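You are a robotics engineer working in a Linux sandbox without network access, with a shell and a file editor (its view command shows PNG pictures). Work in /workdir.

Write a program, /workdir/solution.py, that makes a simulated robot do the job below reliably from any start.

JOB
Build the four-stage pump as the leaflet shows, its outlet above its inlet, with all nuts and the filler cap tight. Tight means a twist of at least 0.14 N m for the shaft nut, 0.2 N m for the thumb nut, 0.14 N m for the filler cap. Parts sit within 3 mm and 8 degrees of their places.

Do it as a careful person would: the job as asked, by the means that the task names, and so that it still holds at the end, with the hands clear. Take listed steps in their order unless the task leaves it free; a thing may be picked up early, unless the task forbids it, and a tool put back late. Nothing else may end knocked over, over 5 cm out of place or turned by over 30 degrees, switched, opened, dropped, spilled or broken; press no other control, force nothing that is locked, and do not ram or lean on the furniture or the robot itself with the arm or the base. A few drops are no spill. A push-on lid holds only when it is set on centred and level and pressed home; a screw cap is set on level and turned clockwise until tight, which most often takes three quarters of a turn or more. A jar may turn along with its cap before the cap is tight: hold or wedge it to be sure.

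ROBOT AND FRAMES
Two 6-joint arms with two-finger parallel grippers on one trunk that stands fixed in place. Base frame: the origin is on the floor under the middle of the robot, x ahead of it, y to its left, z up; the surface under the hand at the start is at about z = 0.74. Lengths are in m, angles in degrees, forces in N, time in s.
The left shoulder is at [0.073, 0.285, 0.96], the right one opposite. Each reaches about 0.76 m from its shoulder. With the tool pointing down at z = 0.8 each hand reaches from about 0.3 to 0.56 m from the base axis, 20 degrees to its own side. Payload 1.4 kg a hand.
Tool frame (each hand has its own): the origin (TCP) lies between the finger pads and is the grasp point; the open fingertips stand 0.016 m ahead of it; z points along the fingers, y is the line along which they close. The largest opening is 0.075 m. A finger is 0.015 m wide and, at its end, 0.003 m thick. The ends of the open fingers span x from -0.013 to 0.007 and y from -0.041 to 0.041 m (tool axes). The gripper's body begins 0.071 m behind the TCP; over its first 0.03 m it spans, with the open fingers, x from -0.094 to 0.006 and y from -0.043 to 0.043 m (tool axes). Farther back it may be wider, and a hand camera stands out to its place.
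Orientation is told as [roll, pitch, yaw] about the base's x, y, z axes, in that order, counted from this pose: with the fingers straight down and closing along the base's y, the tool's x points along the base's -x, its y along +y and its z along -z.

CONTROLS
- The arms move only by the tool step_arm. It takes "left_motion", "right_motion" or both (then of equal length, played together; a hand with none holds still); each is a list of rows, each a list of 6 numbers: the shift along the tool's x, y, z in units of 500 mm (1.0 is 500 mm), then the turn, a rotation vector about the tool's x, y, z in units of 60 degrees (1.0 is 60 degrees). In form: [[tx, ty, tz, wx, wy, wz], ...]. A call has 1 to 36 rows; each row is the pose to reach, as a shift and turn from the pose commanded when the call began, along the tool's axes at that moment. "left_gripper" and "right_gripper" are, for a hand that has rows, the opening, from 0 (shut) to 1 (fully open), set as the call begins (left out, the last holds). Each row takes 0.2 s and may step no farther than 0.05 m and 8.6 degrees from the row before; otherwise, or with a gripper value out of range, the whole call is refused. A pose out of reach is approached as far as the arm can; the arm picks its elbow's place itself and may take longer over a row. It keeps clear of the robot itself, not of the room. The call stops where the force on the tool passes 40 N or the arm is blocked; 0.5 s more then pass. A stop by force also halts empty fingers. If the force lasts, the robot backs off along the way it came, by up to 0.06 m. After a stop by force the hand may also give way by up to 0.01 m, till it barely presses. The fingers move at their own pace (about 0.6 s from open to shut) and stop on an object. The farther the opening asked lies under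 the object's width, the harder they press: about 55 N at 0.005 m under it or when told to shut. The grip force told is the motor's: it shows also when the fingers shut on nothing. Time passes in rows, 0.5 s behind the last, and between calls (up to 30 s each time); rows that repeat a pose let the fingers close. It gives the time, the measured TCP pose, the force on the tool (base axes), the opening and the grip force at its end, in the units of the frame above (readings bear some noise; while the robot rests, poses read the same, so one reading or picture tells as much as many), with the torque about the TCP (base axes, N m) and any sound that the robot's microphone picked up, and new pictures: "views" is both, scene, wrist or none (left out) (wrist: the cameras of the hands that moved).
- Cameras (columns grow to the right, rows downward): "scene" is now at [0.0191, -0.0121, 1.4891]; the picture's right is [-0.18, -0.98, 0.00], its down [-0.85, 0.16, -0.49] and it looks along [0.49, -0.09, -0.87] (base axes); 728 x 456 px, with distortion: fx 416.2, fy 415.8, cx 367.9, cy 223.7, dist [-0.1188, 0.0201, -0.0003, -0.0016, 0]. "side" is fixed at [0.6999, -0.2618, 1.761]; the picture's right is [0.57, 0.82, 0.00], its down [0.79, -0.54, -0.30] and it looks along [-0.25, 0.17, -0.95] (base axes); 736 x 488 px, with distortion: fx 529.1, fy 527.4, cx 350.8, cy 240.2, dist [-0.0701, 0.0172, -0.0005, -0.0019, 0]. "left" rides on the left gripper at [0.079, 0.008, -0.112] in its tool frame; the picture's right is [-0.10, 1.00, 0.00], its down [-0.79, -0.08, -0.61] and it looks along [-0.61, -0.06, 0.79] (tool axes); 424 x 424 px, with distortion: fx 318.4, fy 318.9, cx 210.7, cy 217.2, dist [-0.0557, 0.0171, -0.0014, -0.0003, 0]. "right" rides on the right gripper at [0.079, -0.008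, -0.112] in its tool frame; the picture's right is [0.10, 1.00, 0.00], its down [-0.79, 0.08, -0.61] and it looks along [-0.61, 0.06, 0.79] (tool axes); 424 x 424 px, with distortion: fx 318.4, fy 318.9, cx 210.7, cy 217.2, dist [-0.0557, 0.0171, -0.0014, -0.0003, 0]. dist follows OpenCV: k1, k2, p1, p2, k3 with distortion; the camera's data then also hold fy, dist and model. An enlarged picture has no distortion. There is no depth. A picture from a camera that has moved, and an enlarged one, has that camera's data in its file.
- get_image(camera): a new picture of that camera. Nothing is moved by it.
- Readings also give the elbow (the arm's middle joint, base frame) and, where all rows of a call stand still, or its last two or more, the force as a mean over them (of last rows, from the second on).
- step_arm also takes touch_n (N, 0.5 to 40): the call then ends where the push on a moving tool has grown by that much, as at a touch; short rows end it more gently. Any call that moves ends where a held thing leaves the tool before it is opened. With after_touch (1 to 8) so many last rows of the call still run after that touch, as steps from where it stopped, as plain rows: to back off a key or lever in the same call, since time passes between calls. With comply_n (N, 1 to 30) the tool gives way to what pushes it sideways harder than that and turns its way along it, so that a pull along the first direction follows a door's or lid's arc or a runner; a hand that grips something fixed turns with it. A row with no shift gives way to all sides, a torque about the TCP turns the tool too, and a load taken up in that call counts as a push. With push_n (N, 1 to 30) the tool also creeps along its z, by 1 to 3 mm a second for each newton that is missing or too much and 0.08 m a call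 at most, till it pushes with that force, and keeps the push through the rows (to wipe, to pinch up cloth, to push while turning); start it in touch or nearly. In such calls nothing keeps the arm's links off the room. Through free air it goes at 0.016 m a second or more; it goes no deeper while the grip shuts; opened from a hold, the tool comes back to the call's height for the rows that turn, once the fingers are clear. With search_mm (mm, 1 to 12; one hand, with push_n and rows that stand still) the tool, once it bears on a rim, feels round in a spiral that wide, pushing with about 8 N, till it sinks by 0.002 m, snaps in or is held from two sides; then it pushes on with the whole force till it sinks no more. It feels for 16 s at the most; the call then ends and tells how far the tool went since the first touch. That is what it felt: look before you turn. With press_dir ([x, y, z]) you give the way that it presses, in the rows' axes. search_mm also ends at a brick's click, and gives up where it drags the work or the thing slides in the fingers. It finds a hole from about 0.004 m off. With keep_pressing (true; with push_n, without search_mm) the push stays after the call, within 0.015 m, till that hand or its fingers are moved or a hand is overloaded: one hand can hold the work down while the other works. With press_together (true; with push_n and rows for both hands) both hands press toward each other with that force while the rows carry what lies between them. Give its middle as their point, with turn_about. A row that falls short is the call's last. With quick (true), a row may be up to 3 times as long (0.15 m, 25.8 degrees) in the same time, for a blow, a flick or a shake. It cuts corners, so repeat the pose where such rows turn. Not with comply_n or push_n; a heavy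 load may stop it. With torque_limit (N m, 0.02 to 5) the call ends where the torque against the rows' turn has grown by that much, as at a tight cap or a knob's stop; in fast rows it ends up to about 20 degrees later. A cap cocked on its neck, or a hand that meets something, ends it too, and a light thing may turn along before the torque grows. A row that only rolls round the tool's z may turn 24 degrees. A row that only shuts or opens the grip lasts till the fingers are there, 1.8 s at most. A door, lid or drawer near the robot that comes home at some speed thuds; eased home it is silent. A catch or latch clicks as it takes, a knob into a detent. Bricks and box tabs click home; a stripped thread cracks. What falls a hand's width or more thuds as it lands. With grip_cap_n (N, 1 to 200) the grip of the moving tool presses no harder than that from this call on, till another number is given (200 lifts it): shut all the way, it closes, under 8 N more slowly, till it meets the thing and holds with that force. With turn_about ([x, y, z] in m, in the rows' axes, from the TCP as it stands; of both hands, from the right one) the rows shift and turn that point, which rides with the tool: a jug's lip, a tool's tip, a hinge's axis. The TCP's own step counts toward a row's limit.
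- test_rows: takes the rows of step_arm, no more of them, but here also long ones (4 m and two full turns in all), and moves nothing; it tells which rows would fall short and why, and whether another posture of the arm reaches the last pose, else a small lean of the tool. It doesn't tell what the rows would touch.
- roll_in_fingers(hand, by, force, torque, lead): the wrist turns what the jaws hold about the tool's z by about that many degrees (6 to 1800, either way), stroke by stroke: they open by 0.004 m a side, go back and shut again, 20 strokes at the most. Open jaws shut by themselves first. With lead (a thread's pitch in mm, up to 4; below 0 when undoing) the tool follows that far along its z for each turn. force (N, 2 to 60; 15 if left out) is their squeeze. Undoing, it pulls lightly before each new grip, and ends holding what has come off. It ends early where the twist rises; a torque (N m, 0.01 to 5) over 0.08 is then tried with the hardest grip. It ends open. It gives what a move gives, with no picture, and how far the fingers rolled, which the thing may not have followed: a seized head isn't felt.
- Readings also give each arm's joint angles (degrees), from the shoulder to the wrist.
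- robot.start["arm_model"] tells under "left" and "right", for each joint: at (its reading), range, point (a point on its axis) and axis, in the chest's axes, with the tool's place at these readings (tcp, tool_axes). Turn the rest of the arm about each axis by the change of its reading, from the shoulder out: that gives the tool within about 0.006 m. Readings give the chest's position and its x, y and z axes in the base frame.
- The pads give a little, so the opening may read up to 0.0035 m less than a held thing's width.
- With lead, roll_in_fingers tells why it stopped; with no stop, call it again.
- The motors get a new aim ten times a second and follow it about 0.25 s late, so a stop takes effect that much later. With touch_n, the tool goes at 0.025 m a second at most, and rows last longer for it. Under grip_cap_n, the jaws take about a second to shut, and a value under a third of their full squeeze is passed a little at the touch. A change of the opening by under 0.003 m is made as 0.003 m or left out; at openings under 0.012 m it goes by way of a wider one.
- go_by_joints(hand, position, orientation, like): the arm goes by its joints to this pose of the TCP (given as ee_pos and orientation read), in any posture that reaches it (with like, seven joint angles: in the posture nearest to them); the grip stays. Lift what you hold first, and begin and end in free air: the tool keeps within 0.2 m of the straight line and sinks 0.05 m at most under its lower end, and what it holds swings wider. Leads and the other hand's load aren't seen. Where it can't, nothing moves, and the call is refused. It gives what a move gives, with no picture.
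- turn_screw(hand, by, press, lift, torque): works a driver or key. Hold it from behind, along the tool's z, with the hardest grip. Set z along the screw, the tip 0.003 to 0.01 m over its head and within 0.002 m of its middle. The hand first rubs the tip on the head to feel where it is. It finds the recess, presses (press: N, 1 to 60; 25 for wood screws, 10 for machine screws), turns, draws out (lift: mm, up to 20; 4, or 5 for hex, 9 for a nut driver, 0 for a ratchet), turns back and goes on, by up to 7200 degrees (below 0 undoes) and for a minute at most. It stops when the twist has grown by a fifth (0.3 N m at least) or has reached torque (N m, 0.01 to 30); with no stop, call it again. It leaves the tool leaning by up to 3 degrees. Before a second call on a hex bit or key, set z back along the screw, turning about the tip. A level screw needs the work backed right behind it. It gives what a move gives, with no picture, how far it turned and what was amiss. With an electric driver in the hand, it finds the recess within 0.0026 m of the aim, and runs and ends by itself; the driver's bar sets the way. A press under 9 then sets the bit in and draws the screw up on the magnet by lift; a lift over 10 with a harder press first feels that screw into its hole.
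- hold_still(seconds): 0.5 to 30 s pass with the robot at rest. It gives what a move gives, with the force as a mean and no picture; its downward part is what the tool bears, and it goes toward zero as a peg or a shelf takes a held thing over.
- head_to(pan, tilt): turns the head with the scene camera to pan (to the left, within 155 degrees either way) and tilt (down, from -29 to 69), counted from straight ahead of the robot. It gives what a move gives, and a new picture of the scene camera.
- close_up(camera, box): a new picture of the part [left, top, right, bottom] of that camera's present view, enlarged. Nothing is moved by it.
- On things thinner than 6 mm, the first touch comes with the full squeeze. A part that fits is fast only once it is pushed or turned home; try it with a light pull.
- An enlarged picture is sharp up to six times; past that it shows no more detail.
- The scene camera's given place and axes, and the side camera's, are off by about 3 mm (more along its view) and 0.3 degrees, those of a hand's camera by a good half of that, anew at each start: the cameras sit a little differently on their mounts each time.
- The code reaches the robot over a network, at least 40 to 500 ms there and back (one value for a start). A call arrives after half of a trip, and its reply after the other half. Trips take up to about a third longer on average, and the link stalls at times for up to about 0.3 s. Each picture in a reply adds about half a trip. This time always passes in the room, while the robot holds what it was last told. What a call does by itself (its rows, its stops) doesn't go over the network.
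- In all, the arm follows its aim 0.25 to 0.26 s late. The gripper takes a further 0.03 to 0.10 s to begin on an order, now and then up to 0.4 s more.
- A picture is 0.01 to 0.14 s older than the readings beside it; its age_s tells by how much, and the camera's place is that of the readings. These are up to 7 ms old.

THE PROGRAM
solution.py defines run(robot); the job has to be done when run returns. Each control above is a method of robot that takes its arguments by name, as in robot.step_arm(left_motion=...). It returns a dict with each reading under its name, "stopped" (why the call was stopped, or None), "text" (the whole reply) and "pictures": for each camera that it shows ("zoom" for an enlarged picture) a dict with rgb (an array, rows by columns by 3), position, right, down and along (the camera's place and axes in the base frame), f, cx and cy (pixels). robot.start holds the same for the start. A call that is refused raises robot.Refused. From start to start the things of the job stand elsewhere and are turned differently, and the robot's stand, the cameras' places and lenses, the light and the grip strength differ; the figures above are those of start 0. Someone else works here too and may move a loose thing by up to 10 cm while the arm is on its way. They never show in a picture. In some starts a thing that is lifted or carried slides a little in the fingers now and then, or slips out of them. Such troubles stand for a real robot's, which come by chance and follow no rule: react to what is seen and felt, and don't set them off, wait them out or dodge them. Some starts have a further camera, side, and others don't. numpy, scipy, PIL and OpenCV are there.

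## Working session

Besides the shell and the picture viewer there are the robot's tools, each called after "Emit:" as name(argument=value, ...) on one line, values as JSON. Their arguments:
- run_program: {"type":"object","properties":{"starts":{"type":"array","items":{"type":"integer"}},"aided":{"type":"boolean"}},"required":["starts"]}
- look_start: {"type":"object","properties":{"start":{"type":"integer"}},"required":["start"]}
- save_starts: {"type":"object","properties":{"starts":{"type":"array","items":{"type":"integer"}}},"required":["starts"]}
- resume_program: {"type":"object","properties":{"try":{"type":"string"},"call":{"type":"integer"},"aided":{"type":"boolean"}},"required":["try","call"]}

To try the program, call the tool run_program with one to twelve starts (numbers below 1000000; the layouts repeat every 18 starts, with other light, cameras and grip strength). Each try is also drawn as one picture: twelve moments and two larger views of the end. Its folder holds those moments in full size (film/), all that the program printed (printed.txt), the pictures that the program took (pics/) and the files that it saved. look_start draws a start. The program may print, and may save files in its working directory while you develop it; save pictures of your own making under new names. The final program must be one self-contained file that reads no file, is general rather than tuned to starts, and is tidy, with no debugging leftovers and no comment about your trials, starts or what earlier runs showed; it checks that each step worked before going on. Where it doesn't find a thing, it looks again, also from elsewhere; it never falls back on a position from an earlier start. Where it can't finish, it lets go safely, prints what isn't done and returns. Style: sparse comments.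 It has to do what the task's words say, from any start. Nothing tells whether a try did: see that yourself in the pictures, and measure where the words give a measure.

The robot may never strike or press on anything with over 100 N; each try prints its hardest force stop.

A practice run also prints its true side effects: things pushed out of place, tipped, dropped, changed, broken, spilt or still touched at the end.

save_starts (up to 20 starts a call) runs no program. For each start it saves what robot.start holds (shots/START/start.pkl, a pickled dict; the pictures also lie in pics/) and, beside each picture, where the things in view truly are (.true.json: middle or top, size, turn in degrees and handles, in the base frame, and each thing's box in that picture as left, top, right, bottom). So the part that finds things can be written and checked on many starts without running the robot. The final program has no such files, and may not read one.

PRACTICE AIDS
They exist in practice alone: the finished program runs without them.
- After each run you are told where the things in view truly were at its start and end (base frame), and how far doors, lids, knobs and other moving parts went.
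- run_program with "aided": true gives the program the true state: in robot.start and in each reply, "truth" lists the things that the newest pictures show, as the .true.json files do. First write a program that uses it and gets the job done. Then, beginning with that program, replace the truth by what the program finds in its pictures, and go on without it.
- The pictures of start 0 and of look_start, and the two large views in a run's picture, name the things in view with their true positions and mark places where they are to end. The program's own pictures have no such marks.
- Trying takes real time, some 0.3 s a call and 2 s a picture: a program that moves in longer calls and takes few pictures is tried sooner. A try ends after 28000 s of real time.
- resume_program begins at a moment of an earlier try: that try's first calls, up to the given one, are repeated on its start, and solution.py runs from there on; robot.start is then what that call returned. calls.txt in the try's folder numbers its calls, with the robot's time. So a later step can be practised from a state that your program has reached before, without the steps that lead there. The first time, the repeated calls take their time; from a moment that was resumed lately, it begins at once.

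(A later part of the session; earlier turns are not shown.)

```bash
cd /workdir; ls; wc -l src/*.py; cat dev/build.sh; cat dev/harness.py; cat dev/full.py
```

```text
bak
dev
pics
runs
shots
solution.py
src
start0
tools
   138 src/a_geometry.py
   259 src/b_vision.py
   199 src/c_models.py
   246 src/d_arm.py
   183 src/e_bench.py
   170 src/f_plan.py
   202 src/g_survey.py
   607 src/h_job.py
  2004 total
#!/bin/sh
cd /workdir; cat src/*.py dev/harness.py "$@" > solution.py; python3 -c "import ast;ast.parse(open('solution.py').read())"


# ===== dev harness =====
import pickle, time, sys, traceback, io
np.set_printoptions(precision=2, suppress=True, linewidth=200)
real_run = run
View.__getstate__ = lambda s: {k: v for k, v in vars(s).items() if k not in ('rgb', 'channels', 'mask')}
RAW = []; KEPT = []; CALLS = [0]; CKPT = {}; LOG = []; CLOCK = [0]
def keep(tag, view, **k):
    d = dict(tag=tag, png=cv2.imencode('.jpg', view.rgb, [cv2.IMWRITE_JPEG_QUALITY, 96])[1], p=view.p, R=view.R, f=view.f, c=view.c, call=CALLS[0], mask=cv2.imencode('.png', view.mask)[1]); d.update(k); KEPT.append(d)
def log(*a):
    LOG.append('%4d %5.0f ' % (CALLS[0], CLOCK[0]) + ' '.join(str(x) for x in a))
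    with open('live.txt', 'a') as f: f.write(LOG[-1] + '\n')
def sounds(arm):
    return ''
class Proxy:
    def __init__(s, robot): s._r = robot; s.start = robot.start; s.Refused = robot.Refused; s.truth = robot.start.get('truth'); s.seen = set()
    def __getattr__(s, name):
        f = getattr(s._r, name)
        def call(**k):
            CALLS[0] += 1
            r = f(**k)
            RAW.append((CALLS[0], name, {k: v for k, v in r.items() if k not in ('pictures', 'text', 'truth')}, {k: (v['position'], v['right'], v['down'], v['along']) for k, v in r.get('pictures', {}).items()}))
            CLOCK[0] = r.get('clock', CLOCK[0])
            if r.get('truth'): s.truth = r['truth']
            extra = [l for l in r['text'].split('\n') if not l.startswith(('clock', 'left_', 'right_', 'left joints', 'right joints', 'chest', 'head pan')) and l.strip()]
            if name != 'close_up' and (extra or r.get('stopped')): log('   >>', name, r.get('stopped'), ' | '.join(extra)[:300])
            return r
        return call
class _P(pickle.Pickler):
    def persistent_id(s, o):
        if isinstance(o, Proxy): return 'robot'
        if isinstance(o, type) and globals().get(o.__name__) is o and o is not SimpleNamespace: return o.__name__
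def checkpoint(tag, state):
    b = io.BytesIO(); _P(b).dump(state); CKPT[tag] = (CALLS[0], b.getvalue()); log('CHECKPOINT', tag, CALLS[0])
def restore(run, tag, robot):
    n, b = pickle.load(open(f'/workdir/runs/{run}/ckpt.pkl', 'rb'))[tag]
    class U(pickle.Unpickler):
        def persistent_load(s, k): return robot if k == 'robot' else globals()[k]
        def find_class(s, m, n): return robot.Refused if n == 'Refused' else super().find_class(m, n)
    CALLS[0] = n
    return U(io.BytesIO(b)).load()
def run(robot):
    t0 = time.time()
    try: main(Proxy(robot))
    except Exception:
        log(traceback.format_exc()); print(traceback.format_exc()[-500:])
    pickle.dump(KEPT, open('kept.pkl', 'wb')); pickle.dump(MOVES, open('moves.pkl', 'wb')); pickle.dump(RAW, open('raw.pkl', 'wb')); pickle.dump(CKPT, open('ckpt.pkl', 'wb')); open('log.txt', 'w').write('\n'.join(LOG) + '\n')
    print(' | '.join(l.split(None, 3)[0] + ' ' + l.split(None, 3)[3][:46] for l in LOG if ' TROUBLE ' in l)[:600])
    print('calls', CALLS[0], 'clock %.0f' % CLOCK[0], 'real %.0f' % (time.time() - t0), 'cpu %.0f' % time.process_time())
MOVES = []
_follow = Arm.follow
def _logged(self, path, **k):
    before = (self.aim, self.q); r = _follow(self, path, **k)
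    MOVES.append((CALLS[0], self.hand, before[0], before[1], np.atleast_2d(path)[-1], self.aim, self.q, k.get('speed', .2), k.get('keep', 1), self.held and self.held.name))
    return r
Arm.follow = _logged
def main(robot): real_run(robot)
```

```bash
cd /workdir; cat src/a_geometry.py src/b_vision.py
```

```text
"""Builds the four-stage pump with two arms, guided by the head and hand cameras."""
from contextlib import suppress
from functools import lru_cache
from types import SimpleNamespace

import cv2
import numpy as np
from scipy import ndimage
from scipy.spatial.transform import Rotation

UP = np.array([0.0, 0.0, 1.0])
FLIP = np.diag([-1.0, 1.0, -1.0])
EYE = np.eye(3)
DEG = np.pi / 180


class Trouble(Exception):
    """A step did not work out."""


def unit(v):
    return v / np.linalg.norm(v, axis=-1, keepdims=True)


def wrap(a, period=360.0):
    return (a + period / 2) % period - period / 2


def rotation(vector):
    return Rotation.from_rotvec(vector).as_matrix()


def rotvec(R):
    return Rotation.from_matrix(R).as_rotvec()


def about(axis, angle):
    """Rotations by angles in radians about the x (0), y (1) or z (2) axis."""
    R = np.zeros(np.shape(angle) + (3, 3))
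    i, j = (axis + 1) % 3, (axis + 2) % 3
    R[..., axis, axis] = 1
    R[..., i, i] = R[..., j, j] = np.cos(angle)
    R[..., j, i] = np.sin(angle)
    R[..., i, j] = -np.sin(angle)
    return R


def apply(R, v):
    return (R @ np.asarray(v, float)[..., None])[..., 0]


def leaning(heading, lean):
    """Tool axes with a level closing line and the fingers leaning toward the heading."""
    return about(2, np.multiply(heading, DEG)) @ about(1, np.multiply(lean, -DEG)) @ FLIP


def toward(heading):
    return about(2, np.multiply(heading, DEG))[..., 0]


def bearing(v):
    return np.arctan2(v[..., 1], v[..., 0]) / DEG


def box_points(middle, half):
    return middle + np.array([[x, y, z] for x in (-1, 1) for y in (-1, 1) for z in (-1, 1)]) * half


def upright(R):
    """The least turn that stands these axes upright."""
    return rotation(np.cross(R[:, 2], UP))


class Linkage:
    """Closed-form kinematics of one arm; all six angles are zero with the tool straight down."""

    SHOULDER, UPPER, FORE, WRIST = 0.02, 0.264, (0.245, 0.06), 0.0739
    HAND = np.array([0.044, 0.0, 0.1663])

    def __init__(self, start, hand):
        model = start["arm_model"][hand]
        points = np.array(model["point"]) @ np.array(start["chest axes"]) + start["chest position"]
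        self.base = np.array([points[0, 0], points[0, 1], points[1, 2]])
        side = 1 if hand == "left" else -1
        self.signs = np.array([-side, 1, 1, 1, side, side])
        self.limits = np.sort(self.from_readings(np.transpose(model["range"])).T, axis=1)

    def from_readings(self, readings):
        return (np.array(readings, float)[..., [0, 1, 3, 4, 5, 6]] - [0, 0, 90, 90, 90, 0]) * self.signs * DEG

    def joints(self, q):
        """Places of the elbow, the forearm's end and the wrist, and the hand's turn."""
        swing = about(2, q[..., 0])
        pitch = np.cumsum(q[..., 1:4], axis=-1)
        upper, fore, wrist = (swing @ about(1, pitch[..., k]) for k in range(3))
        elbow = self.base + swing[..., 0] * self.SHOULDER + upper[..., 2] * self.UPPER
        end = elbow + fore[..., 0] * self.FORE[0] + fore[..., 2] * self.FORE[1]
        return elbow, end, end - wrist[..., 2] * self.WRIST, wrist @ about(0, q[..., 4]) @ about(2, q[..., 5])

    def forearm(self, q):
        """Points along the forearm and the link to the wrist."""
        _, end, wrist, _ = self.joints(q)
        along = (about(2, q[..., 0]) @ about(1, q[..., 1] + q[..., 2]))[..., 0]
        return np.stack([(end + wrist) / 2] + [end - back * along for back in (0, 0.05, 0.1, 0.15, 0.2)], axis=-2)

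    def forward(self, q):
        _, _, wrist, turn = self.joints(q)
        return wrist - turn @ self.HAND, turn @ FLIP

    def inverse(self, p, R):
        """Joint angles; not a number where the pose is beyond the arm's length."""
        turn = R @ FLIP
        w = p + turn @ self.HAND - self.base
        swing = np.arctan2(w[..., 1], w[..., 0])
        M = about(2, -swing) @ turn
        pitch = np.arctan2(M[..., 0, 2], M[..., 2, 2])
        x = np.hypot(w[..., 0], w[..., 1]) - self.SHOULDER + self.WRIST * np.sin(pitch)
        z = w[..., 2] + self.WRIST * np.cos(pitch)
        fore = np.hypot(*self.FORE)
        cosine = (x * x + z * z - self.UPPER ** 2 - fore ** 2) / (2 * self.UPPER * fore)
        bend = np.arccos(np.where(np.abs(cosine) < 1, cosine, np.nan))
        shoulder = np.arctan2(x, z) - np.arctan2(fore * np.sin(bend), self.UPPER + fore * np.cos(bend))
        elbow = bend - np.arctan2(*self.FORE)
        return np.stack([swing, shoulder, elbow, pitch - shoulder - elbow,
                         -np.arcsin(M[..., 1, 2]), np.arctan2(M[..., 1, 0], M[..., 1, 1])], axis=-1)

    def refined(self, q, p, R):
        """Joint angles near q that agree with a measured pose."""
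        places, axes = self.forward(q + np.vstack([np.zeros(6), 1e-3 * np.eye(6)]))
        misses = np.c_[(p - places) / 0.0001, rotvec(R @ axes.transpose(0, 2, 1)) / (0.04 * DEG)]
        J = (misses[0] - misses[1:]).T / 1e-3
        return q + np.linalg.solve(J.T @ J + np.eye(6) / (0.06 * DEG) ** 2, J.T @ misses[0])

    def margin(self, q):
        """Degrees left to the nearest joint limit; a nearly straight elbow counts as one."""
        room = np.minimum(q - self.limits[:, 0], self.limits[:, 1] - q).min(axis=-1)
        bend = q[..., 2] + np.arctan2(*self.FORE)
        return np.nan_to_num(np.minimum(room, (bend - 9 * DEG) / 4) / DEG, nan=-90.0)


# ---------------------------------------------------------------- pictures and edge models

LIGHT, GREEN, RED, WARM, ANY = range(5)


class View:
    """An undistorted picture with its camera's pose."""

    def __init__(self, picture):
        self.p = np.array(picture["position"], float)
        self.R = Rotation.from_matrix(np.c_[picture["right"], picture["down"], picture["along"]]).as_matrix()
        self.f = np.array([picture["f"], picture.get("fy", picture["f"])])
        self.c = np.array([picture["cx"], picture["cy"]])
        self.dist = np.array(picture.get("dist", np.zeros(5)), float)
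        self.K = np.array([[self.f[0], 0, self.c[0]], [0, self.f[1], self.c[1]], [0, 0, 1]])
        self.rgb = np.ascontiguousarray(picture["rgb"])
        if self.dist.any():
            self.rgb = cv2.undistort(self.rgb, self.K, self.dist)
        self.size = np.array(self.rgb.shape[1::-1])
        r, g, b = cv2.split(cv2.GaussianBlur(self.rgb.astype(np.float32), (0, 0), 0.8) / 100)
        self.channels = np.dstack([(r + g + b) / 3, g - r, r - g, (r + g) / 2 - b])
        self.mask = np.zeros(self.rgb.shape[:2], np.uint8)

    def pixel(self, X, camera=None):
        p, R = camera or (self.p, self.R)
        Y = (X - p) @ R
        return Y[..., :2] / np.maximum(Y[..., 2:], 1e-3) * self.f + self.c

    def ray(self, uv):
        n = (np.asarray(uv, float) - self.c) / self.f
        return np.concatenate([n, np.ones(n.shape[:-1] + (1,))], -1) @ self.R.T

    def on_level(self, uv, z):
        d = self.ray(uv)
        return self.p + d * (z - self.p[2]) / d[..., 2:]

    def seen_from(self, t, R):
        """The camera's pose in the frame of a thing at (t, R)."""
        return (self.p - t) @ R, R.T @ self.R

    def sample(self, X, image=None):
        u = self.pixel(X).astype(np.float32).reshape(X.shape[0], -1, 2)
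        image = self.rgb if image is None else image
        values = cv2.remap(image, u[..., 0], u[..., 1], cv2.INTER_LINEAR, borderMode=cv2.BORDER_REPLICATE)
        return values.reshape(X.shape[:-1] + image.shape[2:]).astype(np.float32)

    def shows(self, X, camera=None, border=3):
        u = self.pixel(X, camera)
        k = np.clip(u, 0, self.size - 1).astype(int)
        return (u > border).all(-1) & (u < self.size - 1 - border).all(-1) & (self.mask[k[..., 1], k[..., 0]] == 0)

    def cover(self, X, grow=2):
        """Masks the convex outline of these points."""
        outline = cv2.convexHull(np.clip(self.pixel(X), -5000, 5000).astype(np.int32))
        cv2.fillConvexPoly(self.mask, outline, 1)
        cv2.polylines(self.mask, [outline], True, 1, 2 * grow + 1)

    def box_round(self, X, camera=None):
        """The part of this camera's raw picture that holds the points."""
        p, R = camera or (self.p, self.R)
        u = cv2.projectPoints((X - p) @ R, np.zeros(3), np.zeros(3), self.K, self.dist)[0][:, 0]
        half = self.size / 2 * np.clip((np.ptp(u, axis=0) / self.size).max(), 1 / 6, 0.97)
        middle = np.clip((u.min(0) + u.max(0)) / 2, half, self.size - half)
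        return [float(v) for v in np.r_[middle - half, middle + half]]


# An edge model has one row a point: place, tangent, outward direction, channel, sign of the step outward.
def edge_points(X, tangent, outward, channel, sign):
    n = len(X)
    return np.c_[X, np.broadcast_to(tangent, (n, 3)), np.broadcast_to(outward, (n, 3)),
                 np.full(n, channel), np.full(n, sign)]


def line(a, b, outward, channel=ANY, sign=0, n=12):
    a, b = np.array(a, float), np.array(b, float)
    return edge_points(a + (np.arange(n)[:, None] + 0.5) / n * (b - a), unit(b - a), outward, channel, sign)


def ring(centre, radius, channel=ANY, sign=0, n=36, middle=0.0, half=180.0, axes=EYE):
    a = (middle - half + 2 * half * (np.arange(n) + 0.5) / n) * DEG
    outward = np.outer(np.cos(a), axes[0]) + np.outer(np.sin(a), axes[1])
    tangent = np.outer(-np.sin(a), axes[0]) + np.outer(np.cos(a), axes[1])
    return edge_points(centre + radius * outward, tangent, outward, channel, sign)


def flanks(centre, radius, low, high, eye, channel=ANY, sign=0, n=10):
    """The two outlines of an upright cylinder."""
    foot = np.array([centre[0], centre[1], 0])
    spread = np.arccos(min(radius / np.hypot(*(eye - foot)[:2]), 1)) / DEG
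    sides = [toward(bearing(eye - foot) + s * spread) for s in (-1, 1)]
    return np.vstack([line(foot + radius * o + low * UP, foot + radius * o + high * UP, o, channel, sign, n)
                      for o in sides])


def unhidden(E, eye, cylinders=(), boxes=(), slack=0.0004):
    X = E[:, :3]
    d = eye - X
    d = np.where(np.abs(d) < 1e-9, 1e-9, d)
    hidden = np.zeros(len(X), bool)
    for x, y, radius, low, high in cylinders:
        o = X[:, :2] - [x, y]
        a, b = (d[:, :2] ** 2).sum(1), (o * d[:, :2]).sum(1)
        disc = b * b - a * ((o * o).sum(1) - (radius - slack) ** 2)
        root = np.sqrt(np.maximum(disc, 0))
        u, v = (low + slack - X[:, 2]) / d[:, 2], (high - slack - X[:, 2]) / d[:, 2]
        enter = np.maximum((-b - root) / a, np.minimum(u, v)).clip(min=0)
        hidden |= (disc > 0) & (enter < np.minimum((-b + root) / a, np.maximum(u, v)).clip(max=1))
    for low, high in boxes:
        u, v = (np.add(low, slack) - X) / d, (np.subtract(high, slack) - X) / d
        hidden |= np.minimum(u, v).max(1).clip(min=0) < np.maximum(u, v).min(1).clip(max=1)
    return E[~hidden]


def edge_pixels(view, E, camera):
    u = view.pixel(E[:, :3], camera)
    tangent = unit(view.pixel(E[:, :3] + 1e-4 * E[:, 3:6], camera) - u + 1e-9)
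    normal = tangent[:, ::-1] * [1, -1]
    outward = view.pixel(E[:, :3] + 1e-4 * E[:, 6:9], camera) - u
    return u, normal * np.where((outward * normal).sum(1) < 0, -1, 1)[:, None], tangent


def find_steps(view, E, u, normal, tangent, span):
    """Offsets and strengths of the steps in colour across each edge point."""
    k = np.arange(-span - 1, span + 2)
    profile = 0
    for side in (-1.5, 0, 1.5):
        xy = (u[:, None] + side * tangent[:, None] + k[None, :, None] * normal[:, None]).astype(np.float32)
        profile = profile + cv2.remap(view.channels, xy[..., 0], xy[..., 1], cv2.INTER_LINEAR,
                                      borderMode=cv2.BORDER_REPLICATE) / 3
    G = (profile[:, 2:] - profile[:, :-2]) / 2
    channel = E[:, 9].astype(int)
    signed = np.take_along_axis(G, np.minimum(channel, WARM)[:, None, None], 2)[..., 0] * E[:, 10:11]
    either = np.sqrt(G[..., LIGHT] ** 2 + G[..., GREEN] ** 2 + 2 * G[..., WARM] ** 2)
    S = np.where((channel == ANY)[:, None], either, signed.clip(min=0))
    S = S / (profile[..., LIGHT].mean(1, keepdims=True) + 0.15)
    before, here, after = S[:, :-2], S[:, 1:-1], S[:, 2:]
    peak = (here > before) & (here >= after) & (here > 0.012) & (here > 0.3 * here.max(1, keepdims=True))
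    offset = np.arange(1 - span, span) + 0.5 * (before - after) / np.where(peak, before - 2 * here + after, -1)
    return np.where(peak, offset, 1e3), here


def likely_shifts(view, E, camera, reach, count):
    """Shifts in the picture that lay the model's edges on those seen."""
    k = max(1, int(np.ceil(reach / 22)))
    w, h = view.size // k
    small = cv2.resize(view.channels[:h * k, :w * k], (w, h), interpolation=cv2.INTER_AREA)
    small = cv2.GaussianBlur(small, (0, 0), 1.0)
    free = cv2.resize(view.mask, (w, h), interpolation=cv2.INTER_NEAREST)[..., None] == 0
    m = int(np.ceil(reach / k))
    gy, gx = (np.pad(g * free / (small[..., :1] + 0.15), ((m + 1, m + 2), (m + 1, m + 2), (0, 0)))
              for g in np.gradient(small, axis=(0, 1)))
    u, normal, _ = edge_pixels(view, E, camera)
    votes = np.zeros((2 * m + 1, 2 * m + 1), np.float32)
    for (x, y), n, e in zip(np.round((u + 0.5) / k + 0.5).astype(int), normal.astype(np.float32), E):
        dx, dy = gx[y:y + 2 * m + 1, x:x + 2 * m + 1], gy[y:y + 2 * m + 1, x:x + 2 * m + 1]
        across, along = dx * n[0] + dy * n[1], dx * n[1] - dy * n[0]
        if e[9] == ANY:
            weights = np.float32([1, 1, 0, 2])
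            vote = 0.6 * (np.sqrt(across ** 2 @ weights) - np.sqrt(along ** 2 @ weights))
        else:
            vote = across[..., int(e[9])] * e[10] - 0.7 * np.abs(along[..., int(e[9])])
        vote = vote.clip(min=0)
        votes += vote / (vote + 0.03)
    shifts = []
    for _ in range(count):
        y, x = np.unravel_index(votes.argmax(), votes.shape)
        shifts.append(np.array([x - m, y - m], float) * k)
        votes[max(0, y - 3):y + 4, max(0, x - 3):x + 4] = 0
    return shifts, k


def pixel_motion(view, X, t, R):
    """Motion in the picture of a thing's points for each of its six twists."""
    W = X @ R.T
    Y = (W + t - view.p) @ view.R
    D = view.R.T[None, :2] - (Y[:, :2] / Y[:, 2:])[:, :, None] * view.R.T[None, 2:]
    D = D * view.f[None, :, None] / Y[:, 2, None, None]
    return np.concatenate([D, np.cross(W[:, None], D)], 2)


class Fit:
    """A model laid on a picture: its pose, how sure that is, and how well the edges agree."""

    def __init__(self, t, R, score=-1.0, cov=None):
        self.t, self.R, self.score, self.cov = t, R, score, cov


def by_score(fit):
    return fit.score


def twisted(t, R, twist):
    return t + twist[:3], rotation(twist[3:]) @ R


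def slack(shift, turn):
    """One-sigma twists from shifts in mm and turns in degrees along the base axes."""
    return np.diag(np.r_[np.broadcast_to(shift, 3) / 1000, np.broadcast_to(turn, 3) * DEG])


def widened(cov, shift, turn):
    return np.linalg.cholesky(cov + slack(shift, turn) ** 2)


def fit_model(view, model, t0, R0, B, count=3, noise=1.5):
    """Pose of a model near (t0, R0); the columns of B are the one-sigma twists that it may be off by."""
    def visible(t, R):
        camera = view.seen_from(t, R)
        E = model(camera[0])
        return E[view.shows(E[:, :3], camera)], camera

    best = Fit(t0, R0)
    first, camera = visible(t0, R0)
    if len(first) < 8:
        return best
    motion = pixel_motion(view, first[:, :3], t0, R0) @ B
    common = motion.mean(0)
    shifts, grain = likely_shifts(view, first, camera, np.clip(3 * np.linalg.norm(common, 2), 6, 130), count)
    wide = np.clip(2 * np.sqrt(((motion - common) ** 2).sum((1, 2)).mean()), 2 * grain + 3, 22)
    for shift in shifts:
        x = common.T @ np.linalg.solve(common @ common.T + np.eye(2), shift)
        for span in (wide, wide * 0.6 + 1, wide * 0.3 + 2, 4, 3):
            t, R = twisted(t0, R0, B @ x)
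            E, camera = visible(t, R)
            if len(E) < 8:
                break
            u, normal, tangent = edge_pixels(view, E, camera)
            offsets, strengths = find_steps(view, E, u, normal, tangent, int(span) + 2)
            A = np.einsum("ni,nij->nj", normal, pixel_motion(view, E[:, :3], t, R)) @ B
            relative = strengths / (strengths.max(1, keepdims=True) + 1e-6)
            rows, start = np.arange(len(E)), x
            for scale in np.geomspace(span * 0.6, max(span * 0.25, 0.8), 4):
                misses = offsets - (A @ (x - start))[:, None]
                pick = np.argmax(relative / (1 + (misses / scale) ** 2), 1)
                miss, clear = misses[rows, pick], strengths[rows, pick] / (strengths[rows, pick] + 0.02)
                weight = clear / (1 + (miss / scale) ** 2) ** 2 / max(noise, scale) ** 2
                H = (A * weight[:, None]).T @ A + np.eye(len(x))
                x = x + np.linalg.solve(H, A.T @ (weight * miss) - x)
        else:
            score = (np.exp(-0.5 * miss ** 2) * clear).sum() / max(len(E), len(first)) - 0.002 * x @ x
            if score > best.score:
                best = Fit(*twisted(t0, R0, B @ x), score, B @ np.linalg.inv(H) @ B.T)
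    return best


def search_model(view, model, t0, R0, B, enough=0.5, tries=12):
    """Fits anew from spread guesses of distance and turn until the fit is good."""
    guesses = np.random.default_rng(0).normal(size=(tries, B.shape[1]))
    best = fit_model(view, model, t0, R0, B)
    for guess in guesses:
        if best.score > enough:
            break
        t, R = twisted(t0, R0, B @ guess)
        back = rotation(np.cross(unit(t - view.p), unit(t0 - view.p)))
        fit = fit_model(view, model, view.p + back @ (t - view.p), back @ R, B, count=2)
        best = max(best, fit, key=by_score)
    return best
```

```bash
cd /workdir; cat src/c_models.py src/d_arm.py
```

```text
# ---------------------------------------------------------------- shapes, in mm

MM = 0.001
NEAR, FAR, ROUND = 0, 180, None

# A finger along its length (tool z): its thickness and its far edge (tool x); the near edge is straight.
FINGER = np.array([[15.2, 2.63, -6], [10, 3.64, -10], [0, 5.42, -18], [-10, 7.11, -25], [-20, 10.96, -32],
                   [-35, 17.36, -50], [-55, 23, -85]])
FINGER_NEAR = 6.0
FINGER_INNER = np.array([[14, -6.2], [10, -9.75], [3, -16.2], [-6, -22.3], [-16, -28.6]])

# Pump frame: origin on the table under the shaft, x away from the robot.
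PUMP = SimpleNamespace(
    fixture_x=66.1, fixture_y=78.1, fixture_low=8.6, fixture_top=8.0, screw_x=58.0, screw_y=70.0, screw_r=4.25,
    screw_top=9.8, plate_x=49.05, plate_y=61.4, plate_low=11.4, plate_top=17.9, body_r=32.8, body_top=53.0,
    ring_outer=24.4, ring_low=54.15, ring_inner=20.7, ring_top=57.55, inlet_x=49.4, inlet_z=34.15, inlet_r=10.8,
    rod_y=50.0, rod_r=3.75, rod_thread=178.7, rod_top=197.2, thread_r=3.72, tip_r=2.6, hex_r=5.72, hex_top=136.0,
    shaft_thread=143.05, shaft_top=154.45)

IMPELLER = SimpleNamespace(
    disc_r=23.5, disc_top=2.25, hub_r=9.1, hub_top=12.0, hex_r=6.1, vane_at=29.4, vane_sweep=4.16, vane_curl=-0.017,
    vane_top=9.1, vane_half=0.9, vane_end=22.3)

HEAD = SimpleNamespace(
    body_r=28.7, shoulder=21.0, top_r=25.95, top=23.65, ear_y=50.0, ear_r=11.8, ear_low=14.15, hole_r=4.4,
    arm_half=9.9, boss_r=12.3, boss_top=32.3, neck_r=8.95, neck_tip=7.9, neck_top=40.0, port_x=46.0, port_z=13.2,
    port_r=10.35)

# Turned parts: rims as (radius, height, the half that shows), walls as (radius, low, high), knurl as (lobes, depth).
TURNED = {
    "seal": ([[11.72, 11, ROUND], [6.3, 11, ROUND], [12.04, 8.27, NEAR], [11.96, 0.1, NEAR]],
             [[12, 8.5, 10.7], [12, 0.3, 2.5]], None),
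    "sleeve": ([[9.06, 11.8, FAR], [9.61, 11.39, NEAR], [7.02, 12.04, NEAR], [6.1, 10.91, FAR], [9.58, 0.42, NEAR]],
               [[9.5, 1, 11]], None),
    "collar": ([[8.88, 7.8, FAR], [9.08, 7.79, NEAR], [5.28, 8.08, NEAR], [4.46, 7.1, FAR], [9.01, 0.22, NEAR]],
               [[9, 0.6, 7.4]], None),
    "diffuser": ([[29.02, 0.23, NEAR], [29.07, 23.62, NEAR], [23.46, 28, ROUND], [21.73, 28.3, FAR],
                  [10.4, 28.05, ROUND], [12.09, 28.03, NEAR]], [[29, 1, 23]], None),
    "shaft nut": ([[8.88, 14, ROUND], [9.74, 13.21, NEAR], [4.54, 14, ROUND], [9.74, 0.3, NEAR]],
                  [[9.6, 1, 13]], [14, 0.029]),
    "thumb nut": ([[12.85, 14, FAR], [13.1, 13.7, NEAR], [4.6, 14.07, ROUND], [13.1, 4.25, NEAR]],
                  [[12.98, 5, 13.5]], [16, 0.031]),
    "cap": ([[13.31, 14, ROUND], [14.59, 12.85, NEAR], [14.6, 0.3, NEAR]], [[14.47, 1, 12.5]], [18, 0.034]),
}


def in_metres(edges):
    return np.vstack(edges) * ([MM] * 3 + [1] * 8)


def polyline(points, channel=ANY, sign=0, n=1):
    """Edges along a chain of points that has its outside on the right, seen from above."""
    a, b = np.repeat(points[:-1], n, axis=0), np.repeat(points[1:], n, axis=0)
    share = np.tile((np.arange(n) + 0.5) / n, len(points) - 1)[:, None]
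    return edge_points(a + share * (b - a), unit(b - a), unit(np.cross(b - a, UP)), channel, sign)


def turned_edges(kind, eye):
    rims, walls, knurl = TURNED[kind]
    eye = eye / MM
    edges = [flanks([0, 0], r, low, high, eye, n=int(high - low) // 2 + 2) for r, low, high in walls]
    for r, z, half in rims:
        if knurl:
            k = np.arange(2 * knurl[0] + 1)
            rim = polyline(r * (1 - knurl[1] * (k % 2))[:, None] * toward(k * 180 / knurl[0]) + z * UP)
        else:
            rim = ring(z * UP, r, n=40)
        shown = half is ROUND or np.abs(wrap(bearing(rim) - bearing(eye) - half)) < 80
        edges.append(rim[shown].reshape(-1, rim.shape[1]))
    return in_metres(edges)


def impeller_edges(eye):
    d, eye = IMPELLER, eye / MM
    front = bearing(eye)
    edges = [ring([0, 0, 0], d.disc_r, n=24, middle=front, half=85), ring(d.disc_top * UP, d.disc_r, n=16, middle=front, half=70),
             ring(d.hub_top * UP, d.hub_r, LIGHT, -1, 30),
             polyline(d.hex_r * toward(np.arange(7) * 60) + d.hub_top * UP, LIGHT, 1, 4)]
    r = np.linspace(10.5, d.vane_end, 7)[:, None]
    for k in range(6):
        spine = r * toward(60 * k + d.vane_at + (r[:, 0] - 16) * (d.vane_sweep + d.vane_curl * (r[:, 0] - 16)))
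        side = unit(np.cross(np.gradient(spine, axis=0), UP)) * d.vane_half
        spine = spine + d.vane_top * UP
        edges += [polyline(spine + side, LIGHT, -1), polyline((spine - side)[::-1], LIGHT, -1)]
    return unhidden(in_metres(edges), eye * MM, [np.array([0, 0, d.hub_r, 0, d.hub_top]) * MM])


def head_solids():
    d = HEAD
    cylinders = [[0, 0, d.body_r, 0, d.shoulder], [0, 0, d.top_r, 0, d.top], [0, 0, d.boss_r, 0, d.boss_top],
                 [0, 0, d.neck_r, 0, d.neck_top - 1], [0, d.ear_y, d.ear_r, d.ear_low, d.top],
                 [0, -d.ear_y, d.ear_r, d.ear_low, d.top]]
    boxes = [[[-d.arm_half, -d.ear_y, d.ear_low], [d.arm_half, d.ear_y, d.top]],
             [[1 - d.port_x, -8, d.port_z - 8], [0, 8, d.port_z + 8]]]
    return np.array(cylinders) * MM, np.array(boxes) * MM


def head_edges(eye):
    d, eye = HEAD, eye / MM
    front = bearing(eye)
    edges = [ring([0, 0, 0], d.body_r, GREEN, -1, 20, front, 80), flanks([0, 0], d.body_r, 1, d.shoulder - 1, eye, GREEN, -1, 6),
             ring(d.top * UP, d.top_r, ANY, 0, 16, 180, 60), ring(d.top * UP, d.top_r, ANY, 0, 16, 0, 60),
             ring(d.neck_top * UP, d.neck_tip, ANY, 0, 14, front + 180, 70), ring(d.boss_top * UP, d.neck_r, GREEN, 1, 10, front, 70),
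             flanks([0, 0], d.neck_r, d.boss_top + 1, d.neck_top - 1, eye, ANY, 0, 3),
             ring(d.boss_top * UP, d.boss_r, ANY, 0, 12, front, 70)]
    for s in (-1, 1):
        ear = np.array([0, s * d.ear_y, 0])
        edges += [ring(ear + d.top * UP, d.ear_r, ANY, 0, 22, 90 * s, 115), ring(ear + d.top * UP, d.hole_r, ANY, 0, 14),
                  ring(ear + d.ear_low * UP, d.ear_r, ANY, 0, 12, bearing(eye - ear), 80),
                  flanks(ear, d.ear_r, d.ear_low + 1, d.top - 1, eye, GREEN, -1, 3)]
        edges += [line([x, s * 29, d.top], [x, s * 42, d.top], [x, 0, 0], n=5) for x in (-d.arm_half, d.arm_half)]
        across = s * unit(np.cross(eye - d.port_z * UP, EYE[0]))
        rim = d.port_z * UP + d.port_r * across
        edges.append(line(rim - [31, 0, 0], rim - [d.port_x - 2, 0, 0], across, GREEN, -1, 6))
    edges.append(ring([-d.port_x, 0, d.port_z], d.port_r - 0.5, ANY, 0, 20, axes=EYE[1:]))
    return unhidden(in_metres(edges), eye * MM, *head_solids())


def part_edges(kind):
    return {"impeller": impeller_edges, "head": head_edges}.get(kind) or (lambda eye: turned_edges(kind, eye))


def base_solids():
    d = PUMP
    cylinders = [[0, 0, d.body_r, 0, d.body_top], [0, 0, 5, 0, d.hex_top]]
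    boxes = [[[1 - d.inlet_x, -13, d.inlet_z - 11], [0, 13, d.inlet_z + 11]],
             [[1 - d.plate_x, 1 - d.plate_y, d.plate_low], [d.plate_x - 1, d.plate_y - 1, d.plate_top - 1]]]
    for s in (-1, 1):
        cylinders += [[0, s * d.rod_y, d.rod_r, 0, d.rod_top - 2], [0, s * d.rod_y, 8, 0, d.plate_top + 16]]
        boxes += [[[s * 56 - 7, -18, 0], [s * 56 + 7, 18, 20]], [[-16, s * 68 - 7, 0], [16, s * 68 + 7, 20]]]
    return np.array(cylinders) * MM, np.array(boxes) * MM


def base_edges(eye):
    d, eye = PUMP, eye / MM
    front = bearing(eye)
    edges = []
    for s in (-1, 1):
        for half, low, top, channel, sign, n in (([d.plate_x, d.plate_y], d.plate_low, d.plate_top, GREEN, -1, 20),
                                                 ([d.fixture_x, d.fixture_y], d.fixture_low, d.fixture_top, WARM, 1, 16)):
            for i in (0, 1):
                middle = s * half[i] * EYE[i] + (low if eye[i] * s > half[i] else top) * UP
                reach = (half[1 - i] - 4) * EYE[1 - i]
                edges.append(line(middle - reach, middle + reach, s * EYE[i], channel, sign, n))
        edges += [ring([s * d.screw_x, y, d.screw_top], d.screw_r, LIGHT, 1, 8) for y in (-d.screw_y, d.screw_y)]
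        rod = np.array([0, s * d.rod_y, 0])
        edges.append(flanks(rod, d.rod_r, 40, d.rod_thread - 2, eye, n=24))
    for y, low, top in ((0, d.shaft_thread, d.shaft_top), (d.rod_y, d.rod_thread, d.rod_top), (-d.rod_y, d.rod_thread, d.rod_top)):
        facing = bearing(eye - [0, y, 0])
        edges += [flanks([0, y], d.thread_r, low + 1, top - 2, eye, n=4), ring([0, y, top], d.tip_r, ANY, 0, 6, facing + 180, 55),
                  ring([0, y, low], d.rod_r, ANY, 0, 4, facing, 55)]
    corners = d.hex_r * toward(30 + 60 * np.arange(6))
    order = np.argsort(wrap(bearing(corners - eye) - front - 180))
    edges += [line(c + 60 * UP, c + (d.hex_top - 1) * UP, c, n=16) for c in corners[order[[0, -1]]]]
    edges += [ring(d.ring_low * UP, d.ring_outer, GREEN, 1, 20, front, 73), ring(d.ring_top * UP, d.ring_inner, GREEN, -1, 20, front, 73),
              ring(d.body_top * UP, d.body_r, ANY, 0, 24, front + 180, 75), flanks([0, 0], d.body_r, 28, d.body_top - 3, eye, n=5),
              ring([-d.inlet_x, 0, d.inlet_z], d.inlet_r, RED, -1, 24, axes=EYE[1:])]
    return unhidden(in_metres(edges), eye * MM, *base_solids())


def finger_edges(width):
    edges = []
    for s in (-1, 1):
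        outer = np.c_[np.full(6, FINGER_NEAR), s * (width / MM / 2 + FINGER[:6, 1]), FINGER[:6, 0]]
        inner = np.c_[FINGER_INNER[:, 1], np.full(5, s * width / MM / 2), FINGER_INNER[:, 0]]
        edges += [line(a, b, [0, s, 0], LIGHT, 1, 5) for a, b in zip(outer[:-1], outer[1:])]
        edges += [line(a, b, [0, -s, 0], LIGHT, 1, 5) for a, b in zip(inner[:-1], inner[1:])]
        edges.append(line(outer[0] - [0, s * 2, 0], outer[0], UP, LIGHT, 1, 4))
    edges = in_metres(edges)
    return lambda eye: edges


def finger_solids(width):
    """Convex pieces of the hand that show in its own camera."""
    stations = np.array([[[x, width / MM / 2 + y, z] for x in (FINGER_NEAR, far) for y in (0, thick)]
                         for z, thick, far in FINGER])
    pieces = [stations[k:k + 2].reshape(-1, 3) * [1, s, 1] for k in range(len(stations) - 1) for s in (-1, 1)]
    rail = np.array([[x, y, z] for x in (-94, 6) for y in (-70, 70) for z in (-60, -80)])
    return [piece * MM for piece in pieces + [rail]]


@lru_cache(maxsize=None)
def hand_balls(width_mm):
    """Balls (x, y, z, radius) that fill the hand; the fingers' come first."""
    balls = []
    for z in (13, 7, 0, -8, -17, -28, -40, -50):
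        thick, far = (np.interp(-z, -FINGER[:, 0], FINGER[:, k]) for k in (1, 2))
        r = thick / 2
        for x in np.linspace(FINGER_NEAR - r, far + r, 4):
            balls += [[x, s * (width_mm / 2 + r), z, r] for s in (-1, 1)]
    balls += [[x, y, -70, 11] for x in np.linspace(-83, -5, 6) for y in np.linspace(-33, 33, 5)]
    balls += [[-44, 0, z, 33] for z in (-100, -125, -150)] + [[-44, 0, -175, 45], [-80, 0, -88, 17]]
    balls += [[x, 0, -112, 9] for x in (-5, 10, 25, 40, 55)] + [[86, y, -120, 14] for y in (-8, 8)]
    return np.array(balls) * MM


FINGER_BALLS = 64


# ---------------------------------------------------------------- the arms

def between(a, b, shares):
    """Poses on the straight way from pose a to pose b."""
    shares = np.asarray(shares, float)[:, None]
    return a[0] + shares * (b[0] - a[0]), rotation(shares * rotvec(b[1] @ a[1].T)) @ a[1]


def resampled(way, marks):
    return np.array([np.interp(marks, np.arange(len(way)), joint) for joint in way.T]).T


def spread(way, shares):
    """Postures at these shares of a way's length."""
    lengths = np.r_[0, np.cumsum(travel(way) + 1e-9)]
    return resampled(way, np.interp(shares * lengths[-1], lengths, np.arange(len(way))))


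def travel(way):
    return np.linalg.norm(np.diff(way, axis=0) * [2, 2, 2, 1, 1, 0.5], axis=1)


class Arm:
    """One arm, moved in true coordinates by way of an error model learnt from its camera."""

    # Joint offsets, sag, shift and turn of the arm's base, shift and turn of the tool.
    SPREAD = np.r_[np.array([0.7, 0.7, 0.7, 4, 2.5, 3, 0.5, 0.5, 1, 0.5]) * DEG,
                   [0.015] * 3, [0.4 * DEG] * 3, [0.003] * 3, [0.7 * DEG] * 3]
    STICTION = np.array([0.12, 0.33, 0.22, 0.2, 0.25, 0.22]) * DEG
    STIFFNESS = np.array([80, 80, 80, 15, 15, 15])

    def __init__(self, robot, hand):
        self.robot, self.hand = robot, hand
        self.side = 1 if hand == "left" else -1
        self.link = Linkage(robot.start, hand)
        self.errors = np.zeros(len(self.SPREAD))
        self.doubt = np.diag(self.SPREAD)
        self.sightings = []
        self.finger_shift = np.zeros(3)
        self.read(robot.start)
        self.lens = View(robot.start["pictures"][hand])
        self.mount = self.lens.seen_from(*self.link.forward(self.q))
        self.aim, self.adrift = self.q, True
        self.home = self.link.inverse(np.array([0.22, 0.47 * self.side, 0.98]), leaning(30 * self.side, 20))
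        self.held = None

    def read(self, reply):
        turn = Rotation.from_euler("xyz", reply[self.hand + "_orientation"], degrees=True).as_matrix()
        self.q = self.link.refined(self.link.from_readings(reply[self.hand + "_joint angles"]),
                                   reply[self.hand + "_ee_pos"], turn @ FLIP)
        self.width = reply[self.hand + "_width"]
        self.force = np.array(reply[self.hand + "_ft_force"])
        self.torque = np.array(reply[self.hand + "_ft_torque"])
        return reply

    @staticmethod
    def bend(q, e):
        pitch = np.cumsum(q[..., 1:4], axis=-1)
        sag = np.zeros(q.shape)
        sag[..., 1:4] = e[6:9] * np.sin(pitch + [0, np.pi / 2, 0])
        sag[..., 4] = e[9] * np.cos(pitch[..., 2]) * np.sin(q[..., 4])
        return e[:6] + sag

    def pose(self, q=None, errors=None):
        """True pose of the tool at these readings."""
        q = self.q if q is None else q
        e = self.errors if errors is None else errors
        p, R = self.link.forward(q + self.bend(q, e))
        R = R @ rotation(e[19:22])
        p = p + R @ (e[16:19] + self.finger_shift) - self.link.base
        tilt = rotation(e[13:16])
        return self.link.base + e[10:13] + apply(tilt, p), tilt @ R

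    def angles(self, p, R):
        """Readings at which the tool truly has this pose."""
        e = self.errors
        back = rotation(-e[13:16])
        R = back @ R
        p = apply(back, p - self.link.base - e[10:13]) + self.link.base - R @ (e[16:19] + self.finger_shift)
        true = self.link.inverse(p, R @ rotation(-e[19:22]))
        return true - self.bend(true - self.bend(true - e[:6], e), e)

    def margin(self, p, R):
        return self.link.margin(self.angles(p, R))

    def narrow_limits(self):
        """The joints' stops lie at true angles, so what a reading is off by is lost from its range."""
        shift = -2 * self.errors[:6]
        self.link.limits += np.c_[shift.clip(min=0), shift.clip(max=0)]
        self.link.limits[3, 1] -= 4 * DEG

    def forearm(self, p, R):
        """True points along the forearm with the tool at this pose."""
        q = self.angles(p, R)
        return self.link.forearm(q + self.bend(q, self.errors)) + self.errors[10:13]

    def camera(self, q=None, errors=None):
        p, R = self.pose(q, errors)
        return p + R @ (self.mount[0] - self.finger_shift), R @ self.mount[1]

    def look(self, points):
        """An enlarged picture of the points, placed where the camera truly is."""
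        box = self.lens.box_round(points, self.camera())
        view = View(self.robot.close_up(camera=self.hand, box=box)["pictures"]["zoom"])
        axes = view.R @ self.mount[1].T
        self.q = self.link.refined(self.q, view.p - axes @ self.mount[0], axes)
        view.p, view.R = self.camera()
        p, R = self.pose()
        for solid in finger_solids(self.width):
            view.cover(p + solid @ R.T)
        return view

    def find_fingers(self):
        """Measures where the open fingers lie before the camera."""
        p, R = self.pose()
        view = self.look(p + box_points([-0.005, 0, 0], [0.005, 0.047, 0.016]) @ R.T)
        view.mask[:] = 0
        p, R = self.pose()
        fit = fit_model(view, finger_edges(self.width), p, R, slack(2, 0.17))
        if fit.score > 0.55:
            self.finger_shift = self.finger_shift + (fit.t - p) @ R
        return fit.score > 0.55

    def misjudged(self, q, errors, t):
        """The twist by which a thing at t would seem off if the errors were these."""
        (p, R), (p1, R1) = self.camera(q), self.camera(q, errors)
        turn = R @ R1.T
        return np.r_[p + turn @ (t - p1) - t, rotvec(turn)]

    def uncertainty(self, t):
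        """One-sigma twists of a thing at t as this arm's camera sees it."""
        B = np.array([self.misjudged(self.q, self.errors + 0.01 * d, t) / 0.01 for d in self.doubt.T]).T
        return np.linalg.cholesky(B @ B.T + slack(0.6, 0.15) ** 2)

    def learn(self, view, fit, t, R):
        """Refines the error model from a fit of a thing whose true pose is (t, R)."""
        weight = np.linalg.inv(np.linalg.cholesky(fit.cov + slack(0.4, 0.12) ** 2))
        self.sightings.append((self.q, (fit.t - view.p) @ view.R, view.R.T @ fit.R, t, R, weight))

        def residuals(x):
            rows = []
            for q, seen_t, seen_R, t, R, weight in self.sightings:
                p, axes = self.camera(q, x * self.SPREAD)
                rows.append(weight @ np.r_[p + axes @ seen_t - t, rotvec(axes @ seen_R @ R.T)])
            return np.concatenate(rows)

        x = self.errors / self.SPREAD
        for round_ in range(3):
            r = residuals(x)
            J = np.array([residuals(x + 1e-3 * d) - r for d in np.eye(len(x))]).T / 1e-3
            weights = 1 / np.sqrt(1 + (r / 3) ** 2) if round_ else np.ones(len(r))
            H = (J * weights[:, None]).T @ J + np.eye(len(x))
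            x = x - np.linalg.solve(H, J.T @ (weights * r) + x)
        self.errors = x * self.SPREAD
        self.doubt = self.SPREAD[:, None] * np.linalg.cholesky(np.linalg.inv(H))
        return np.abs(residuals(x)).max()

    def nearest(self, p, R):
        """The posture at this place with the least extra lean."""
        tilts = rotation(np.outer(np.arange(0, 41, 2) * -DEG, np.cross(UP, unit((p - self.link.base) * [1, 1, 0]))))
        q = self.angles(p, tilts @ R)
        margins = self.link.margin(q)
        return q[np.argmax(margins.clip(max=2))]

    def send(self, aims, grip=None, **options):
        """Plays joint aims as rows; tells whether they ran to the end."""
        for k in range(0, len(aims), 36):
            p0, R0 = self.link.forward(self.aim)
            p, R = self.link.forward(aims[k:k + 36])
            rows = np.c_[(p - p0) @ R0 / 0.5, rotvec(R0.T @ R) / DEG / 60]
            order = {self.hand + "_motion": rows.tolist(), **options}
            if grip is not None:
                order[self.hand + "_gripper"] = float(np.clip(grip / 0.075, 0, 1))
            self.reply = self.read(self.robot.step_arm(**order))
            short = self.reply["stopped"] or "out of reach" in self.reply["text"]
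            self.aim = self.q if short else aims[k:k + 36][-1]
            self.adrift = self.adrift or bool(short)
            if self.held and ("left the tool" in self.reply["text"] or not self.holds(self.held.size)):
                name, self.held = self.held.name, None
                raise Trouble("the %s slipped out of the fingers" % name)
            if short:
                return False
        return True

    def with_lead(self, way, keep, press):
        """Aims that lead each joint by as much as its friction, the load and a downward press hold it back."""
        load = (self.held.size.weight if self.held else 0.0) - press
        heights = self.link.forward(way[:, None] + 1e-3 * np.vstack([np.zeros(6), np.eye(6)]))[0][..., 2]
        way = way + (heights[:, 1:] - heights[:, :1]) / 1e-3 * load / self.STIFFNESS
        lead = np.clip(self.aim - way[0], -keep * self.STICTION, keep * self.STICTION)
        aims = way + np.linspace(1, 0, len(way))[:, None] * (self.aim - way[0] - lead)
        aims[0] += lead
        for k, step in enumerate(np.diff(way, axis=0), 1):
            full = np.sign(step) * np.maximum(self.STICTION, np.sign(step) * lead)
            lead = lead + np.clip(full - lead, -10 * np.abs(step), 10 * np.abs(step))
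            aims[k] += lead
        return np.clip(aims, self.link.limits[:, 0] + 0.005, self.link.limits[:, 1] - 0.005)

    def follow(self, path, speed=0.2, spin=38.0, keep=1.0, press=0.0, haste=(1.0,), **options):
        """Goes through joint postures, in m/s and degrees/s scaled along the way by haste, easing into the last."""
        way = np.vstack([self.q, path])
        if np.isnan(way).any():
            raise Trouble("a pose is out of reach")
        way = self.with_lead(resampled(way, np.linspace(0, len(way) - 1, min(12 * len(way), 320))), keep, press)
        p, R = self.link.forward(way)
        turns = np.linalg.norm(rotvec(R[:-1].transpose(0, 2, 1) @ R[1:]), axis=1) / DEG
        haste = np.interp(np.linspace(0, 1, len(turns)), np.linspace(0, 1, len(haste)), haste)
        rows = np.r_[0, np.cumsum(np.maximum(np.linalg.norm(np.diff(p, axis=0), axis=1) / speed, turns / spin) / haste)] / 0.2
        paces = np.r_[np.ones(int(rows[-1]) + 1), 0.4, 0.1]
        marks = np.interp(np.cumsum(paces) / paces.sum() * rows[-1], rows, np.arange(len(rows)))
        return self.send(resampled(way, marks), **options)

    def straight(self, p, R=None, **options):
        start = self.pose()
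        goal = p, start[1] if R is None else R
        return self.follow(self.angles(*between(start, goal, np.linspace(0, 1, 7)[1:])), **options)

    def settle(self, p, R, within=0.0007, tries=5, weights=(1, 1, 0.6)):
        """Nudges the tool to a pose, with the first three joints alone once its turn is right."""
        for _ in range(tries):
            here, axes = self.pose()
            if np.linalg.norm(rotvec(axes @ R.T)) > 0.9 * DEG:
                goal = self.angles(p, R)
            elif np.linalg.norm((here - p) * weights) > within:
                J = (self.pose(self.q + 1e-3 * np.eye(6)[:3])[0] - here).T / 1e-3
                goal = self.q + np.r_[np.linalg.solve(J.T @ J + 1e-4 * EYE, J.T @ (p - here)), 0, 0, 0]
            else:
                break
            self.follow(goal, speed=0.012, keep=4.0)
        return np.linalg.norm(self.pose()[0] - p)

    def grip(self, width, **options):
        self.send(self.aim[None], grip=width, **options)
        return self.width

    def holds(self, size):
        return abs(self.width - 2 * size.waist + 0.001) < 0.004

    def jump(self, q):
        """Goes to a posture by the joints, which also makes the aim known again."""
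        p, R = self.link.forward(q)
        angles = Rotation.from_matrix(R @ FLIP).as_euler("xyz", degrees=True)
        self.read(self.robot.go_by_joints(hand=self.hand, position=p.tolist(), orientation=angles.tolist()))
        self.aim, self.adrift = q, False
```

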